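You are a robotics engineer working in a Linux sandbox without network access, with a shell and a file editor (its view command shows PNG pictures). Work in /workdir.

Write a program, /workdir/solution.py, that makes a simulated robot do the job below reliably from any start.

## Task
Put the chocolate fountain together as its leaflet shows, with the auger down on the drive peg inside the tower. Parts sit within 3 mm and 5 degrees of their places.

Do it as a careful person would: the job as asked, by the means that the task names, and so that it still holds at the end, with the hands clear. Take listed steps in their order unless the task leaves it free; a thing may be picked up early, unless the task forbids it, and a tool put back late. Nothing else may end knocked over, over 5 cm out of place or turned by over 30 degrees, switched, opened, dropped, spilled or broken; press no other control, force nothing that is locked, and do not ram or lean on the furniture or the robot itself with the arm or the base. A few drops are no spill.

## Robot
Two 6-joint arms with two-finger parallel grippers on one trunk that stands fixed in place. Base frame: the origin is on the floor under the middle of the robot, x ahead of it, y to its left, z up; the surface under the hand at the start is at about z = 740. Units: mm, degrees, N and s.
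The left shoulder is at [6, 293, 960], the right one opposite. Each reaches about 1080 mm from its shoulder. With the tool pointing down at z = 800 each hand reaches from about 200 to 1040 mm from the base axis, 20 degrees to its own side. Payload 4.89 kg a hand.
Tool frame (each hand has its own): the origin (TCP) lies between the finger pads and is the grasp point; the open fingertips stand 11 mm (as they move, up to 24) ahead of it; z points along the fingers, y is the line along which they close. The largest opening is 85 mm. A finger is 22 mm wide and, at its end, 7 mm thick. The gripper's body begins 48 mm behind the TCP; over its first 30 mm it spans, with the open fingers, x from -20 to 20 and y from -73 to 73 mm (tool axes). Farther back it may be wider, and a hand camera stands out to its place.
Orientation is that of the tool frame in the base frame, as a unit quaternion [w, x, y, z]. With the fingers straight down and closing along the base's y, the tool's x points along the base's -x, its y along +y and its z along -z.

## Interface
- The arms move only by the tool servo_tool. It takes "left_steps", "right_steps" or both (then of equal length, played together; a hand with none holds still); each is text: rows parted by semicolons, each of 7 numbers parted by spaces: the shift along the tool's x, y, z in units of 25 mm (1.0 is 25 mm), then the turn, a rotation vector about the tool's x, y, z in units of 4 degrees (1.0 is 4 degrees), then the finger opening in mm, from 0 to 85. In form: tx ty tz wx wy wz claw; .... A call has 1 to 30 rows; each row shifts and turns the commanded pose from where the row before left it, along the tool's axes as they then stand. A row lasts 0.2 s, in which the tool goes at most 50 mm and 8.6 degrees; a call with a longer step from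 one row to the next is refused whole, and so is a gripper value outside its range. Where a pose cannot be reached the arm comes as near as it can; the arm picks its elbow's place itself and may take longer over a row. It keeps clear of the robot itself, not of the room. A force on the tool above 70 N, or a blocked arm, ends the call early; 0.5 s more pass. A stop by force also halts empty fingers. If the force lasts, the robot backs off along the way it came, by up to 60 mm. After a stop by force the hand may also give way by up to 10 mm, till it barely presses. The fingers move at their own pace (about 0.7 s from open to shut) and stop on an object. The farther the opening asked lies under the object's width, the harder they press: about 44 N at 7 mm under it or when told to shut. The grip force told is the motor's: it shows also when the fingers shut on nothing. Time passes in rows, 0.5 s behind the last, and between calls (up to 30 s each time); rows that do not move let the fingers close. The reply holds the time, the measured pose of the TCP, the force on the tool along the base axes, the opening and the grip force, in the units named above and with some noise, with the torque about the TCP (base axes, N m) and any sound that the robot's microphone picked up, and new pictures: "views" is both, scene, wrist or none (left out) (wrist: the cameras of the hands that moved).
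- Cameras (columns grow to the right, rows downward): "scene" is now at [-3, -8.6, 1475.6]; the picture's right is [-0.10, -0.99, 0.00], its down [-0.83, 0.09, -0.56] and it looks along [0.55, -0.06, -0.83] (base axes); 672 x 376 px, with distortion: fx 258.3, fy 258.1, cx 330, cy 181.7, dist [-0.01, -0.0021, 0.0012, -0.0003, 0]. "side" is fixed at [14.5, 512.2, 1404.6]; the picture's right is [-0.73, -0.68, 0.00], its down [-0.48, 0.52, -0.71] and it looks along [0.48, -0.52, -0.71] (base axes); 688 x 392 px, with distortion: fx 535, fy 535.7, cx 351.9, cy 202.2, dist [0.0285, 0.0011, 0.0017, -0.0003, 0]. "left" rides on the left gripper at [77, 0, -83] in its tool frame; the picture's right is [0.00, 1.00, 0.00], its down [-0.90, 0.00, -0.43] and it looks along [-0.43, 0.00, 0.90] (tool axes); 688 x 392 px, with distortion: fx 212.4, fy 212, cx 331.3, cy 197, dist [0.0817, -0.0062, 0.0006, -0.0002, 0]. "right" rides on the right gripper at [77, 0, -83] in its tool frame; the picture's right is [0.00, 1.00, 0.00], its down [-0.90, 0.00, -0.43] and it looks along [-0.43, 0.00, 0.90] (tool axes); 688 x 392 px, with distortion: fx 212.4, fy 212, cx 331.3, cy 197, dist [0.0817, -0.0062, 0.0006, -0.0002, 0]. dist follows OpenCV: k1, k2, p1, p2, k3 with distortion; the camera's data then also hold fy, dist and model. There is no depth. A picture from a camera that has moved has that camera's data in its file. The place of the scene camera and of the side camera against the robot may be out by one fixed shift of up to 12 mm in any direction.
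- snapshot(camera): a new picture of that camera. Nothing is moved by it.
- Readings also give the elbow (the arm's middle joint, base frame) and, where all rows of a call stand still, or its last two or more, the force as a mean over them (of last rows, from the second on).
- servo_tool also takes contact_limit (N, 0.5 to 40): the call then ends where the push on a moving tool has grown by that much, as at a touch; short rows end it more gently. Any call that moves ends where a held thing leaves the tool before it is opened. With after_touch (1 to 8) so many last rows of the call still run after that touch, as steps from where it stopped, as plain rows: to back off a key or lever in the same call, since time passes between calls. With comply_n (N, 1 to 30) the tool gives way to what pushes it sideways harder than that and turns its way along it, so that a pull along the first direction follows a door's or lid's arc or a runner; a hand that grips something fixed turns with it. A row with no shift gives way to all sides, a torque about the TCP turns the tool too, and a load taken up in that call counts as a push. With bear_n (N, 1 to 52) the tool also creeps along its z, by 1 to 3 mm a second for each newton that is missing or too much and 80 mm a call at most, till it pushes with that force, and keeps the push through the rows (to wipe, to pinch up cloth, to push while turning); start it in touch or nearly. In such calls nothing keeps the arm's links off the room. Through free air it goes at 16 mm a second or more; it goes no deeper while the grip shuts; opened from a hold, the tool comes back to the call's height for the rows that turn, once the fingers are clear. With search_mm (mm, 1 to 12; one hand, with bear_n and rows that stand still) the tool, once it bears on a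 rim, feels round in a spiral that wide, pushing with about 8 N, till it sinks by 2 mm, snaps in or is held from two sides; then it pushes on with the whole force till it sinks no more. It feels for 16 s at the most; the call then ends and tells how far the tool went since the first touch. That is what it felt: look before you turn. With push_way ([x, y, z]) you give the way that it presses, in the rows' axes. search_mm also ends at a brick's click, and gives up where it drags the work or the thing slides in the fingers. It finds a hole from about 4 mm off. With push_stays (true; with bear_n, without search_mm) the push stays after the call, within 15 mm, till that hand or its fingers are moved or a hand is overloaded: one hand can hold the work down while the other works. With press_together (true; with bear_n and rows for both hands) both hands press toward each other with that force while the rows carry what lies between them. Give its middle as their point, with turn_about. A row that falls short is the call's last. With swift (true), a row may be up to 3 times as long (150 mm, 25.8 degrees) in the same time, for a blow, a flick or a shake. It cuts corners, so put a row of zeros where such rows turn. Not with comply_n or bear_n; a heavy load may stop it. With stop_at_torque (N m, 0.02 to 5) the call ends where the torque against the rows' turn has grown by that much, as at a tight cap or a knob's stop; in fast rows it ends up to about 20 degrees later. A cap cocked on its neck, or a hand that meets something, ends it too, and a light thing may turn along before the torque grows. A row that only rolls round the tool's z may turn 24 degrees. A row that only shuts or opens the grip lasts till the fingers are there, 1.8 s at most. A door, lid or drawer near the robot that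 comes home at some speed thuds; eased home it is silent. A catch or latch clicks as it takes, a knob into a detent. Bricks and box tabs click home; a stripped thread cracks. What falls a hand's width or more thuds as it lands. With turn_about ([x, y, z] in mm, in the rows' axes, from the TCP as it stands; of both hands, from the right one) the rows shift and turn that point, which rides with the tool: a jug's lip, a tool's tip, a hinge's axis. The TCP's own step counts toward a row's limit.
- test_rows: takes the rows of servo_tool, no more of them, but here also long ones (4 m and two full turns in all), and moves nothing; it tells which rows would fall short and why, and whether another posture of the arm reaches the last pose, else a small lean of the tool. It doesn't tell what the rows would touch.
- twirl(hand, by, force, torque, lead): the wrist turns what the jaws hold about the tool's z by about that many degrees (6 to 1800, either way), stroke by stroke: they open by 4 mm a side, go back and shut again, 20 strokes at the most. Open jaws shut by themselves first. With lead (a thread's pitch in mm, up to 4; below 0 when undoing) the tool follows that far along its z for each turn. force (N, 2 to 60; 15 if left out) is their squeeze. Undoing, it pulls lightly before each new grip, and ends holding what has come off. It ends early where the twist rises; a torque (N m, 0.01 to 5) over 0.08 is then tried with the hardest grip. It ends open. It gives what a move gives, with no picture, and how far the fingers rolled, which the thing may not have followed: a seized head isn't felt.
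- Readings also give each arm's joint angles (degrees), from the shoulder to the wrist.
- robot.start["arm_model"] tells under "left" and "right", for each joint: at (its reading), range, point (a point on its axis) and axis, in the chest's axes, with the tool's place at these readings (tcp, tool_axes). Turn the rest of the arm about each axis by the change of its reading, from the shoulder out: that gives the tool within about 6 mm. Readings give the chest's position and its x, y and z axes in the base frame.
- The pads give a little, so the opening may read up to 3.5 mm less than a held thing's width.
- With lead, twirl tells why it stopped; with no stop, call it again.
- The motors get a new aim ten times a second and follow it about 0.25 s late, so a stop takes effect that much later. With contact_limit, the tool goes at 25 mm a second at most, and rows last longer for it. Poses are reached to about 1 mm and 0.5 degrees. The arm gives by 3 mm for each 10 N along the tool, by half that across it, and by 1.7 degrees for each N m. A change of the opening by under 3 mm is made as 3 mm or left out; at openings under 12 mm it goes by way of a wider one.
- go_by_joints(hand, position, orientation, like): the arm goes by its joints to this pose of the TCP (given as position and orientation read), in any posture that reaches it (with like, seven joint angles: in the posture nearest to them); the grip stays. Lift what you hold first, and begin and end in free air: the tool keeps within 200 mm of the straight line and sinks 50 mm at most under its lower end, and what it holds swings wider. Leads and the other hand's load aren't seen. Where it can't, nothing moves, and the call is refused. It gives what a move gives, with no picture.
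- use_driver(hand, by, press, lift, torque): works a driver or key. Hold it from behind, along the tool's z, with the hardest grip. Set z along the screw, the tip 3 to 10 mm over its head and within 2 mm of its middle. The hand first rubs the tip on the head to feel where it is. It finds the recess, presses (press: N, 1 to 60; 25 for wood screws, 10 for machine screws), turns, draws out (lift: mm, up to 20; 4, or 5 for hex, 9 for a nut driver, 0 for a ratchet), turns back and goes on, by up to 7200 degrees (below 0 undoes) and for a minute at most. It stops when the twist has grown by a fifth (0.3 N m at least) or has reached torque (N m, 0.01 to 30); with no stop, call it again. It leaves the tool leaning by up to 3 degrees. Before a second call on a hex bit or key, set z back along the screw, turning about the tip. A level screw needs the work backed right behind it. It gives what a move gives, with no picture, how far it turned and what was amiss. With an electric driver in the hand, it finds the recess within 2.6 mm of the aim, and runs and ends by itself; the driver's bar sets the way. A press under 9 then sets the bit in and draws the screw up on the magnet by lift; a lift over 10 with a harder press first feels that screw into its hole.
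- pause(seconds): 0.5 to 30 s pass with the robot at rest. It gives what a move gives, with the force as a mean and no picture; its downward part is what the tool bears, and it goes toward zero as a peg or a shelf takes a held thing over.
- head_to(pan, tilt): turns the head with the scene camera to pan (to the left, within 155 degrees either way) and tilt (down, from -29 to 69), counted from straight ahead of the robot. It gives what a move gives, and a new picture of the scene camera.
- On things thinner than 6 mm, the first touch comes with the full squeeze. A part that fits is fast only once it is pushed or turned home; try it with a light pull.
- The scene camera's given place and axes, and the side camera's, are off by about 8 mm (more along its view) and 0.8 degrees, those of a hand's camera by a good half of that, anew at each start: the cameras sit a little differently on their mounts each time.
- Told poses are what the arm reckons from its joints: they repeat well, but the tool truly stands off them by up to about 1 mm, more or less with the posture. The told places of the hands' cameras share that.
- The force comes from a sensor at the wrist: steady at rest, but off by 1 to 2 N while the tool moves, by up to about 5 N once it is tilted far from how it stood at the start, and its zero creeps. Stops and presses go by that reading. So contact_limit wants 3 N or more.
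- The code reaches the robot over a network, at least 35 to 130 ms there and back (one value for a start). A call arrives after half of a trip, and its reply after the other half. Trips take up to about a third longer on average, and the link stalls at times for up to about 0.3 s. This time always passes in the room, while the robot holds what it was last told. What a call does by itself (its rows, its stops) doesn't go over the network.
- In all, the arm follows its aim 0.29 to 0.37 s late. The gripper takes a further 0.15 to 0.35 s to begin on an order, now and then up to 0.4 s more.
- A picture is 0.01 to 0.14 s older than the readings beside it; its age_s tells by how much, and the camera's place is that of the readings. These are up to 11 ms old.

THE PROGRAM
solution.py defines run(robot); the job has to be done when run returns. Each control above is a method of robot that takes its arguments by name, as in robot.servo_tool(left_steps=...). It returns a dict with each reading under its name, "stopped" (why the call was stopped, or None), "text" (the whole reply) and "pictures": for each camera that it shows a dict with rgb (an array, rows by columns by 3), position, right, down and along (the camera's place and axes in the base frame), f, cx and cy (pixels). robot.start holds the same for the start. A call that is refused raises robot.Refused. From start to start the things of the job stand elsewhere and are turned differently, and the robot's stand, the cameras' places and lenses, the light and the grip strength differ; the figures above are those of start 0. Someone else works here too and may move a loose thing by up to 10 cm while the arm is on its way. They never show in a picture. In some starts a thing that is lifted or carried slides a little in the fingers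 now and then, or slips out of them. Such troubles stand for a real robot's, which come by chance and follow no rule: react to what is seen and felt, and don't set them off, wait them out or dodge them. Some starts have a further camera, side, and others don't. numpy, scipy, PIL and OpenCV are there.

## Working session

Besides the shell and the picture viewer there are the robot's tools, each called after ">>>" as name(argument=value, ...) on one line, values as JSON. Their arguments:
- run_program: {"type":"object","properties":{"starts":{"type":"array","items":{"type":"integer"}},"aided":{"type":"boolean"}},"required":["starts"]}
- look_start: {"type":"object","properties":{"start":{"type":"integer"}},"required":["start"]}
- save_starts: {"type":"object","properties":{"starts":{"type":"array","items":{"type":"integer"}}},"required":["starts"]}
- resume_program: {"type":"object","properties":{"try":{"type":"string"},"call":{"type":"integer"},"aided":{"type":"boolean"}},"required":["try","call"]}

Start 0 reads:
t: 0.0
left_position: [556.9, 62.9, 1097.8]
left_orientation: [0.0, 0.0, 1.0, 0.0]
left_wrist_force: [0.0, 0.0, 0.0]
left_wrist_torque: [0.0, 0.0, 0.0]
left_grip_width: 85.2
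left_gripper_force: 0.0
left_joint angles: [23.1, 14.5, 0.0, 80.1, 94.6, 90.0, 23.1]
left_elbow: [154.9, 372.0, 1370.9]
right_position: [585.8, -340.0, 1022.0]
right_orientation: [0.0, -0.001, 1.0, 0.0]
right_wrist_force: [0.0, 0.0, 0.0]
right_wrist_torque: [0.0, 0.0, 0.0]
right_grip_width: 85.2
right_gripper_force: 0.1
right_joint angles: [-6.0, 5.5, 0.0, 102.2, 107.7, 90.0, -6.0]
right_elbow: [101.1, -417.1, 1382.9]
chest position: [-0.0, -0.1, 960.1]
chest axes: [[1.0, 0.0004, 0.0], [-0.0004, 1.0, 0.0], [0.0, 0.0, 1.0]]
head pan, tilt: [-5.9, 56.1]
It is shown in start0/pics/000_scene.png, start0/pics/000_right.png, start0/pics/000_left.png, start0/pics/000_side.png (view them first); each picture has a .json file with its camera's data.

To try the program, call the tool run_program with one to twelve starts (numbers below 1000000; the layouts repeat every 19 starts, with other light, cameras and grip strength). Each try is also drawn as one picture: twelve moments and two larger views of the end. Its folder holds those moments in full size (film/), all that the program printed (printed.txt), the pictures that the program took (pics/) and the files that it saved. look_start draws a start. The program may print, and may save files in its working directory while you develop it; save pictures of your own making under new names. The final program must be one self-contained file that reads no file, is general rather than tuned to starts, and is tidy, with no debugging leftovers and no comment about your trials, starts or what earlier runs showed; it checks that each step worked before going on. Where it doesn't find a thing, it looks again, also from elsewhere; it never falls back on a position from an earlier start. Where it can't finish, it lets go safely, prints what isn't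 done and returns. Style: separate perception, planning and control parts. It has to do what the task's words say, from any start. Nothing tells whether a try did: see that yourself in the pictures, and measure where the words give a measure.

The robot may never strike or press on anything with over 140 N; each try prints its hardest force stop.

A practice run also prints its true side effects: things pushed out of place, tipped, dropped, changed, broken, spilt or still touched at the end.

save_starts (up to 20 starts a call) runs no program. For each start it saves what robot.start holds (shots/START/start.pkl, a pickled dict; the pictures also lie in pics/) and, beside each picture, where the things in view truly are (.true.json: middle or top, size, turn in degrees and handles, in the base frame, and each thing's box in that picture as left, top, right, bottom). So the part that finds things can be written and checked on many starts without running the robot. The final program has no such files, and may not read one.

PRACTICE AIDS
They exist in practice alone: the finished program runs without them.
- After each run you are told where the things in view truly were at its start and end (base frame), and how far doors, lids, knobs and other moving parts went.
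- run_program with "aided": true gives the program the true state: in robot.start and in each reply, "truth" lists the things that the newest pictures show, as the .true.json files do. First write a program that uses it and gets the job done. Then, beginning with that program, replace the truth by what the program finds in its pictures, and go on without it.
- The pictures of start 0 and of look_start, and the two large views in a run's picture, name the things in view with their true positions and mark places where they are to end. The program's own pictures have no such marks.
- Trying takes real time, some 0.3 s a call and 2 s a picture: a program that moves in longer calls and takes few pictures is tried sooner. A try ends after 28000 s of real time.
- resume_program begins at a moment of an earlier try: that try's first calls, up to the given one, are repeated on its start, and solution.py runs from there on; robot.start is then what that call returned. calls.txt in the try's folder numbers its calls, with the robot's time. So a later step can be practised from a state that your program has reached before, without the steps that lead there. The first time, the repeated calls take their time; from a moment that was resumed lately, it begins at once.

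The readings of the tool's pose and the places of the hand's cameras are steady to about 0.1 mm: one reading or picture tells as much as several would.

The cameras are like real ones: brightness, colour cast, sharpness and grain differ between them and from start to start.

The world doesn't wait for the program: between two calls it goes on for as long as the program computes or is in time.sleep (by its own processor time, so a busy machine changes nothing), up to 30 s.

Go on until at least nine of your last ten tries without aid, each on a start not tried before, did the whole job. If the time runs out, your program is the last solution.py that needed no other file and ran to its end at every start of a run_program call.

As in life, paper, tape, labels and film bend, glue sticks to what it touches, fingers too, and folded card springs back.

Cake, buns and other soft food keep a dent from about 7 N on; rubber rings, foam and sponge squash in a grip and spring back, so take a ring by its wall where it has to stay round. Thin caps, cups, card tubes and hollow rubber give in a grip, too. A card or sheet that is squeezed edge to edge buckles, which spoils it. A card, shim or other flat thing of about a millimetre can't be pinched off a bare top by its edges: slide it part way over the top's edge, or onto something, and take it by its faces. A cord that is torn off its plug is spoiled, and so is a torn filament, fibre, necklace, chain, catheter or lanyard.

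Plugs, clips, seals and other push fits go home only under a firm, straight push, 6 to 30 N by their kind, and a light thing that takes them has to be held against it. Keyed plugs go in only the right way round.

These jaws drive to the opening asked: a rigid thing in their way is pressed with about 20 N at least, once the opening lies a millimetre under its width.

```bash
cd /workdir; ls -laR . | head -50; cat start0/pics/*.json; nproc; free -g; python3 -c "import cv2, scipy, numpy; print(cv2.__version__, scipy.__version__, numpy.__version__)"
```

```text
.:
total 16
drwxr-xr-x  4 agent agent 4096 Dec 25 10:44 .
drwxr-xr-x 22 root  root  4096 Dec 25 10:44 ..
drwxr-xr-x  2 agent agent 4096 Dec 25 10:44 pics
drwxr-xr-x  3 agent agent 4096 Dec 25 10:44 start0

./pics:
total 8
drwxr-xr-x 2 agent agent 4096 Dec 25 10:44 .
drwxr-xr-x 4 agent agent 4096 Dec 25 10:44 ..

./start0:
total 12
drwxr-xr-x 3 agent agent 4096 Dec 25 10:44 .
drwxr-xr-x 4 agent agent 4096 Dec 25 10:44 ..
drwxr-xr-x 2 agent agent 4096 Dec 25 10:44 pics

./start0/pics:
total 1596
drwxr-xr-x 2 agent agent   4096 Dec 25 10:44 .
drwxr-xr-x 3 agent agent   4096 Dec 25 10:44 ..
-rw-r--r-- 1 agent agent    271 Jan  1  1970 000_left.json
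-rw-r--r-- 1 agent agent 449077 Jan  1  1970 000_left.png
-rw-r--r-- 1 agent agent    272 Jan  1  1970 000_right.json
-rw-r--r-- 1 agent agent 338082 Jan  1  1970 000_right.png
-rw-r--r-- 1 agent agent    273 Jan  1  1970 000_scene.json
-rw-r--r-- 1 agent agent 388874 Jan  1  1970 000_scene.png
-rw-r--r-- 1 agent agent    273 Jan  1  1970 000_side.json
-rw-r--r-- 1 agent agent 428573 Jan  1  1970 000_side.png
{"position": [479.1, 63.3, 1181.2], "right": [0.0011, 1.0, 0.0008], "down": [0.9018, -0.0013, 0.4321], "along": [0.4321, 0.0003, -0.9018], "f": 212.4, "cx": 331.3, "cy": 197.0, "fy": 212.0, "dist": [0.0817, -0.0062, 0.0006, -0.0002, 0], "model": "radial", "age_s": 0.071}{"position": [510.1, -340.8, 1104.7], "right": [0.0002, 1.0, 0.0012], "down": [0.9017, -0.0007, 0.4324], "along": [0.4323, 0.001, -0.9017], "f": 212.4, "cx": 331.3, "cy": 197.0, "fy": 212.0, "dist": [0.0817, -0.0062, 0.0006, -0.0002, 0], "model": "radial", "age_s": 0.088}{"position": [-3.0, -8.6, 1475.6], "right": [-0.1029, -0.9947, 0.0], "down": [-0.8258, 0.0854, -0.5575], "along": [0.5546, -0.0574, -0.8302], "f": 258.3, "cx": 330.0, "cy": 181.7, "fy": 258.1, "dist": [-0.01, -0.0021, 0.0012, -0.0003, 0], "model": "radial", "age_s": 0.069}{"position": [14.5, 512.2, 1404.6], "right": [-0.732, -0.6813, 0.0], "down": [-0.4816, 0.5174, -0.7073], "along": [0.4819, -0.5178, -0.7069], "f": 535.0, "cx": 351.9, "cy": 202.2, "fy": 535.7, "dist": [0.0285, 0.0011, 0.0017, -0.0003, 0], "model": "radial", "age_s": 0.074}2
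               total        used        free      shared  buff/cache   available
Mem:               3           0           3           0           0           3
Swap:              0           0           0
4.12.0 1.16.1 2.3.5
```

View /workdir/start0/pics/000_scene.png

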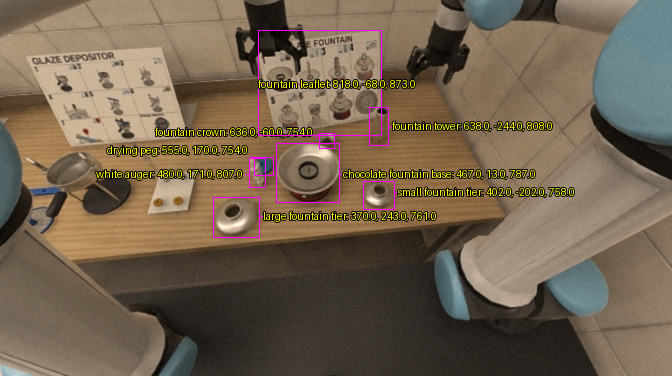

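View /workdir/start0/pics/000_right.png

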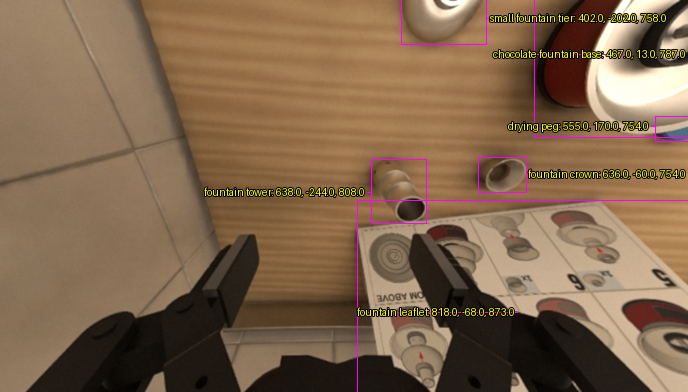

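View /workdir/start0/pics/000_left.png

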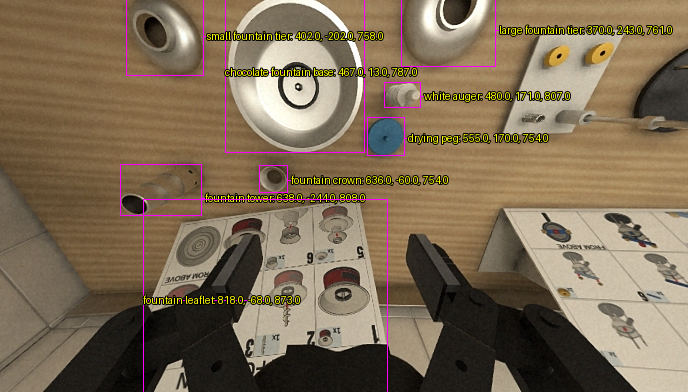

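View /workdir/start0/pics/000_side.png

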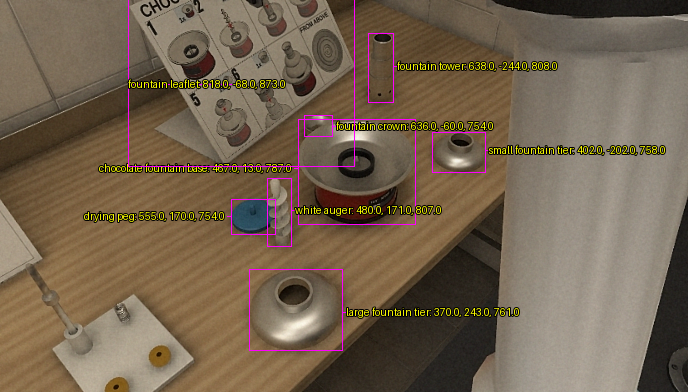

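>>> save_starts(starts=[0,1,2,3,4,5,6,7,8,9,10,11,12,13,14,15,16,17,18])

```text
shots/0: start.pkl, pics/000_scene.true.json, pics/000_right.true.json, pics/000_left.true.json, pics/000_side.true.json
shots/1: start.pkl, pics/000_scene.true.json, pics/000_right.true.json, pics/000_left.true.json, pics/000_side.true.json
shots/2: start.pkl, pics/000_scene.true.json, pics/000_right.true.json, pics/000_left.true.json, pics/000_side.true.json
shots/3: start.pkl, pics/000_scene.true.json, pics/000_right.true.json, pics/000_left.true.json, pics/000_side.true.json
shots/4: start.pkl, pics/000_scene.true.json, pics/000_right.true.json, pics/000_left.true.json, pics/000_side.true.json
shots/5: start.pkl, pics/000_scene.true.json, pics/000_right.true.json, pics/000_left.true.json, pics/000_side.true.json
shots/6: start.pkl, pics/000_scene.true.json, pics/000_right.true.json, pics/000_left.true.json, pics/000_side.true.json
shots/7: start.pkl, pics/000_scene.true.json, pics/000_right.true.json, pics/000_left.true.json, pics/000_side.true.json
shots/8: start.pkl, pics/000_scene.true.json, pics/000_right.true.json, pics/000_left.true.json, pics/000_side.true.json
shots/9: start.pkl, pics/000_scene.true.json, pics/000_right.true.json, pics/000_left.true.json, pics/000_side.true.json
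shots/10: start.pkl, pics/000_scene.true.json, pics/000_right.true.json, pics/000_left.true.json, pics/000_side.true.json
shots/11: start.pkl, pics/000_scene.true.json, pics/000_right.true.json, pics/000_left.true.json, pics/000_side.true.json
shots/12: start.pkl, pics/000_scene.true.json, pics/000_right.true.json, pics/000_left.true.json, pics/000_side.true.json
shots/13: start.pkl, pics/000_scene.true.json, pics/000_right.true.json, pics/000_left.true.json, pics/000_side.true.json
shots/14: start.pkl, pics/000_scene.true.json, pics/000_right.true.json, pics/000_left.true.json, pics/000_side.true.json
shots/15: start.pkl, pics/000_scene.true.json, pics/000_right.true.json, pics/000_left.true.json, pics/000_side.true.json
shots/16: start.pkl, pics/000_scene.true.json, pics/000_right.true.json, pics/000_left.true.json, pics/000_side.true.json
shots/17: start.pkl, pics/000_scene.true.json, pics/000_right.true.json, pics/000_left.true.json, pics/000_side.true.json
shots/18: start.pkl, pics/000_scene.true.json, pics/000_right.true.json, pics/000_left.true.json, pics/000_side.true.json
```

>>> look_start(start=1)

```text
t: 0.0
left_position: [552.4, 93.3, 1090.8]
left_orientation: [0.0, 0.001, 1.0, 0.0]
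left_wrist_force: [0.0, 0.0, 0.0]
left_wrist_torque: [0.0, 0.0, 0.0]
left_grip_width: 85.1
left_gripper_force: 0.0
left_joint angles: [20.5, 11.7, 0.0, 84.7, 96.3, 90.0, 20.4]
left_elbow: [138.2, 382.9, 1376.1]
right_position: [617.2, -476.6, 1066.7]
right_orientation: [0.0, 0.0, 1.0, 0.0]
right_wrist_force: [0.0, 0.0, 0.0]
right_wrist_torque: [0.0, 0.0, 0.0]
right_grip_width: 85.1
right_gripper_force: 0.0
right_joint angles: [-19.6, 7.9, 0.0, 92.7, 100.6, 90.0, -19.6]
right_elbow: [116.9, -433.0, 1381.1]
chest position: [-0.1, 0.0, 960.1]
chest axes: [[1.0, 0.0, 0.0], [0.0, 1.0, 0.0], [0.0, 0.0, 1.0]]
head pan, tilt: [2.3, 48.5]
pictures: runs/002_start1/pics/000_scene.png, runs/002_start1/pics/000_right.png, runs/002_start1/pics/000_left.png, runs/002_start1/pics/000_side.png
```

```bash
cd /workdir; ls shots/0 shots/0/pics; cat shots/0/pics/000_scene.true.json; echo; cat shots/0/pics/000_left.true.json; python3 -c "
import pickle
s=pickle.load(open('shots/0/start.pkl','rb'))
for k,v in s.items():
    if k=='pictures':
        for c,p in v.items(): print(c,{a:(b if a!='rgb' else b.shape) for a,b in p.items()})
    else: print(k,v)
"
```

```text
shots/0:
pics
start.pkl

shots/0/pics:
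000_left.json
000_left.png
000_left.true.json
000_right.json
000_right.png
000_right.true.json
000_scene.json
000_scene.png
000_scene.true.json
000_side.json
000_side.png
000_side.true.json
{"time_s": 0.0, "things": [{"name": "chocolate fountain base", "centre": [467.0, 13.0, 787.0], "size": [188.0, 188.0, 94.0], "yaw": -88.0, "tilt": 0, "foot_top_z": [740.0, 834.0], "box": [276, 143, 339, 202]}, {"name": "white auger", "centre": [480.0, 171.0, 807.0], "size": [31.0, 31.0, 134.0], "yaw": 154.0, "tilt": 0, "foot_top_z": [740.0, 874.0], "box": [249, 158, 265, 187]}, {"name": "fountain tower", "centre": [638.0, -244.0, 808.0], "size": [50.0, 50.0, 136.0], "yaw": 98.0, "tilt": 0, "foot_top_z": [740.0, 876.0], "box": [369, 107, 388, 145]}, {"name": "large fountain tier", "centre": [370.0, 243.0, 761.0], "size": [132.0, 132.0, 42.0], "yaw": 88.0, "tilt": 0, "foot_top_z": [740.0, 782.0], "box": [213, 197, 259, 237]}, {"name": "small fountain tier", "centre": [402.0, -202.0, 758.0], "size": [100.0, 100.0, 36.0], "yaw": 148.0, "tilt": 0, "foot_top_z": [740.0, 776.0], "box": [363, 181, 394, 209]}, {"name": "fountain crown", "centre": [636.0, -60.0, 754.0], "size": [56.0, 56.0, 28.0], "yaw": 25.0, "tilt": 0, "foot_top_z": [740.0, 768.0], "box": [319, 133, 334, 148]}, {"name": "drying peg", "centre": [555.0, 170.0, 754.0], "size": [72.0, 72.0, 28.0], "yaw": -90.0, "tilt": 0, "foot_top_z": [740.0, 768.0], "box": [254, 157, 273, 175]}, {"name": "fountain leaflet", "centre": [818.0, -68.0, 873.0], "size": [420.0, 193.0, 265.0], "yaw": -82.0, "tilt": 0, "foot_top_z": [740.0, 1005.0], "box": [258, 30, 381, 135]}]}
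{"time_s": 0.0, "things": [{"name": "chocolate fountain base", "centre": [467.0, 13.0, 787.0], "size": [188.0, 188.0, 94.0], "yaw": -88.0, "tilt": 0, "foot_top_z": [740.0, 834.0], "box": [225, -3, 364, 152]}, {"name": "white auger", "centre": [480.0, 171.0, 807.0], "size": [31.0, 31.0, 134.0], "yaw": 154.0, "tilt": 0, "foot_top_z": [740.0, 874.0], "box": [384, 82, 420, 107]}, {"name": "fountain tower", "centre": [638.0, -244.0, 808.0], "size": [50.0, 50.0, 136.0], "yaw": 98.0, "tilt": 0, "foot_top_z": [740.0, 876.0], "box": [120, 164, 201, 215]}, {"name": "large fountain tier", "centre": [370.0, 243.0, 761.0], "size": [132.0, 132.0, 42.0], "yaw": 88.0, "tilt": 0, "foot_top_z": [740.0, 782.0], "box": [401, -7, 495, 66]}, {"name": "small fountain tier", "centre": [402.0, -202.0, 758.0], "size": [100.0, 100.0, 36.0], "yaw": 148.0, "tilt": 0, "foot_top_z": [740.0, 776.0], "box": [126, -8, 203, 75]}, {"name": "fountain crown", "centre": [636.0, -60.0, 754.0], "size": [56.0, 56.0, 28.0], "yaw": 25.0, "tilt": 0, "foot_top_z": [740.0, 768.0], "box": [259, 165, 287, 192]}, {"name": "drying peg", "centre": [555.0, 170.0, 754.0], "size": [72.0, 72.0, 28.0], "yaw": -90.0, "tilt": 0, "foot_top_z": [740.0, 768.0], "box": [367, 117, 404, 155]}, {"name": "fountain leaflet", "centre": [818.0, -68.0, 873.0], "size": [420.0, 193.0, 265.0], "yaw": -82.0, "tilt": 0, "foot_top_z": [740.0, 1005.0], "box": [143, 199, 387, 400]}]}stopped None
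text t: 0.0
left_position: [556.9, 62.9, 1097.8]
left_orientation: [0.0, 0.0, 1.0, 0.0]
left_wrist_force: [0.0, 0.0, 0.0]
left_wrist_torque: [0.0, 0.0, 0.0]
left_grip_width: 85.2
left_gripper_force: 0.0
left_joint angles: [23.1, 14.5, 0.0, 80.1, 94.6, 90.0, 23.1]
left_elbow: [154.9, 372.0, 1370.9]
right_position: [585.8, -340.0, 1022.0]
right_orientation: [0.0, -0.001, 1.0, 0.0]
right_wrist_force: [0.0, 0.0, 0.0]
right_wrist_torque: [0.0, 0.0, 0.0]
right_grip_width: 85.2
right_gripper_force: 0.1
right_joint angles: [-6.0, 5.5, 0.0, 102.2, 107.7, 90.0, -6.0]
right_elbow: [101.1, -417.1, 1382.9]
chest position: [-0.0, -0.1, 960.1]
chest axes: [[1.0, 0.0004, 0.0], [-0.0004, 1.0, 0.0], [0.0, 0.0, 1.0]]
head pan, tilt: [-5.9, 56.1]
t 0.0
left_position [556.9, 62.9, 1097.8]
left_orientation [0.0, 0.0, 1.0, 0.0]
left_wrist_force [0.0, 0.0, 0.0]
left_wrist_torque [0.0, 0.0, 0.0]
left_grip_width 85.2
left_gripper_force 0.0
left_joint angles [23.1, 14.5, 0.0, 80.1, 94.6, 90.0, 23.1]
left_elbow [154.9, 372.0, 1370.9]
right_position [585.8, -340.0, 1022.0]
right_orientation [0.0, -0.001, 1.0, 0.0]
right_wrist_force [0.0, 0.0, 0.0]
right_wrist_torque [0.0, 0.0, 0.0]
right_grip_width 85.2
right_gripper_force 0.1
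right_joint angles [-6.0, 5.5, 0.0, 102.2, 107.7, 90.0, -6.0]
right_elbow [101.1, -417.1, 1382.9]
chest position [-0.0, -0.1, 960.1]
chest axes [[1.0, 0.0004, 0.0], [-0.0004, 1.0, 0.0], [0.0, 0.0, 1.0]]
head pan, tilt [-5.9, 56.1]
scene {'position': array([  -3. ,   -8.6, 1475.6]), 'right': array([-0.1029, -0.9947,  0.    ]), 'down': array([-0.8258,  0.0854, -0.5575]), 'along': array([ 0.5546, -0.0574, -0.8302]), 'f': 258.3, 'cx': 330.0, 'cy': 181.7, 'fy': 258.1, 'dist': array([-0.01  , -0.0021,  0.0012, -0.0003,  0.    ]), 'model': 'radial', 'age_s': 0.069, 'rgb': (376, 672, 3)}
right {'position': array([ 510.1, -340.8, 1104.7]), 'right': array([2.0e-04, 1.0e+00, 1.2e-03]), 'down': array([ 9.017e-01, -7.000e-04,  4.324e-01]), 'along': array([ 0.4323,  0.001 , -0.9017]), 'f': 212.4, 'cx': 331.3, 'cy': 197.0, 'fy': 212.0, 'dist': array([ 0.0817, -0.0062,  0.0006, -0.0002,  0.    ]), 'model': 'radial', 'age_s': 0.088, 'rgb': (392, 688, 3)}
left {'position': array([ 479.1,   63.3, 1181.2]), 'right': array([1.1e-03, 1.0e+00, 8.0e-04]), 'down': array([ 0.9018, -0.0013,  0.4321]), 'along': array([ 4.321e-01,  3.000e-04, -9.018e-01]), 'f': 212.4, 'cx': 331.3, 'cy': 197.0, 'fy': 212.0, 'dist': array([ 0.0817, -0.0062,  0.0006, -0.0002,  0.    ]), 'model': 'radial', 'age_s': 0.071, 'rgb': (392, 688, 3)}
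side {'position': array([  14.5,  512.2, 1404.6]), 'right': array([-0.732 , -0.6813,  0.    ]), 'down': array([-0.4816,  0.5174, -0.7073]), 'along': array([ 0.4819, -0.5178, -0.7069]), 'f': 535.0, 'cx': 351.9, 'cy': 202.2, 'fy': 535.7, 'dist': array([ 0.0285,  0.0011,  0.0017, -0.0003,  0.    ]), 'model': 'radial', 'age_s': 0.074, 'rgb': (392, 688, 3)}
arm_model {'left': {'at': [23.05, 14.5, 0.0, 80.12, 94.64, 89.99, 23.07], 'range': [[-170.0, 170.0], [-95.0, 112.0], [0.0, 0.0], [2.0, 164.0], [-66.0, 273.0], [-170.0, 170.0], [-175.0, 175.0]], 'point': [[60.0, 420.0, 0.0], [6.0, 293.0, 0.0], [6.0, 293.0, 0.0], [155.2, 371.9, 411.5], [514.7, 218.9, 379.8], [465.0, 102.0, 379.8], [557.0, 62.8, 279.9]], 'axis': [[0.0, 0.0, -1.0], [0.3916, 0.9201, 0.0], [0.0, 0.0, 0.0], [0.3916, 0.9201, 0.0], [-0.3916, -0.9201, 0.0], [0.9201, -0.3916, 0.0002], [-0.0001, 0.0003, 1.0]], 'slides': [False, False, False, False, False, False, False], 'tcp': [557.0, 62.8, 137.8], 'tool_axes': [[-1.0, -0.0003, -0.0001], [-0.0003, 1.0, -0.0003], [0.0001, -0.0003, -1.0]]}, 'right': {'at': [-5.97, 5.51, 0.0, 102.17, 107.71, 90.01, -6.02], 'range': [[-170.0, 170.0], [-95.0, 112.0], [0.0, 0.0], [2.0, 164.0], [-66.0, 273.0], [-170.0, 170.0], [-175.0, 175.0]], 'point': [[60.0, -420.0, 0.0], [74.4, -282.8, 0.0], [74.4, -282.8, 0.0], [101.3, -417.3, 423.0], [472.8, -456.2, 304.0], [486.0, -329.9, 304.0], [585.5, -340.3, 204.0]], 'axis': [[0.0, 0.0, 1.0], [0.1041, 0.9946, 0.0], [0.0, 0.0, 0.0], [0.1041, 0.9946, 0.0], [-0.1041, -0.9946, 0.0], [-0.9946, 0.1041, -0.0005], [0.0004, -0.0002, -1.0]], 'slides': [False, False, False, False, False, False, False], 'tcp': [585.6, -340.3, 62.0], 'tool_axes': [[-1.0, -0.0008, -0.0004], [-0.0008, 1.0, -0.0002], [0.0004, -0.0002, -1.0]]}}
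```

```bash
cd /workdir; python3 -c "
import pickle,cv2,numpy as np
ims=[]
for i in range(19):
    s=pickle.load(open(f'shots/{i}/start.pkl','rb'))
    im=s['pictures']['scene']['rgb'][:,:,::-1].copy()
    cv2.putText(im,str(i),(5,25),0,1,(0,255,255),2)
    ims.append(im)
ims.append(ims[0]*0)
for k in range(0,20,6):
    g=ims[k:k+6]
    while len(g)<6: g.append(ims[0]*0)
    cv2.imwrite(f'/tmp/sc{k//6}.png',np.vstack([np.hstack(g[j:j+2]) for j in (0,2,4)]))
"
```

```text
(no output)
```

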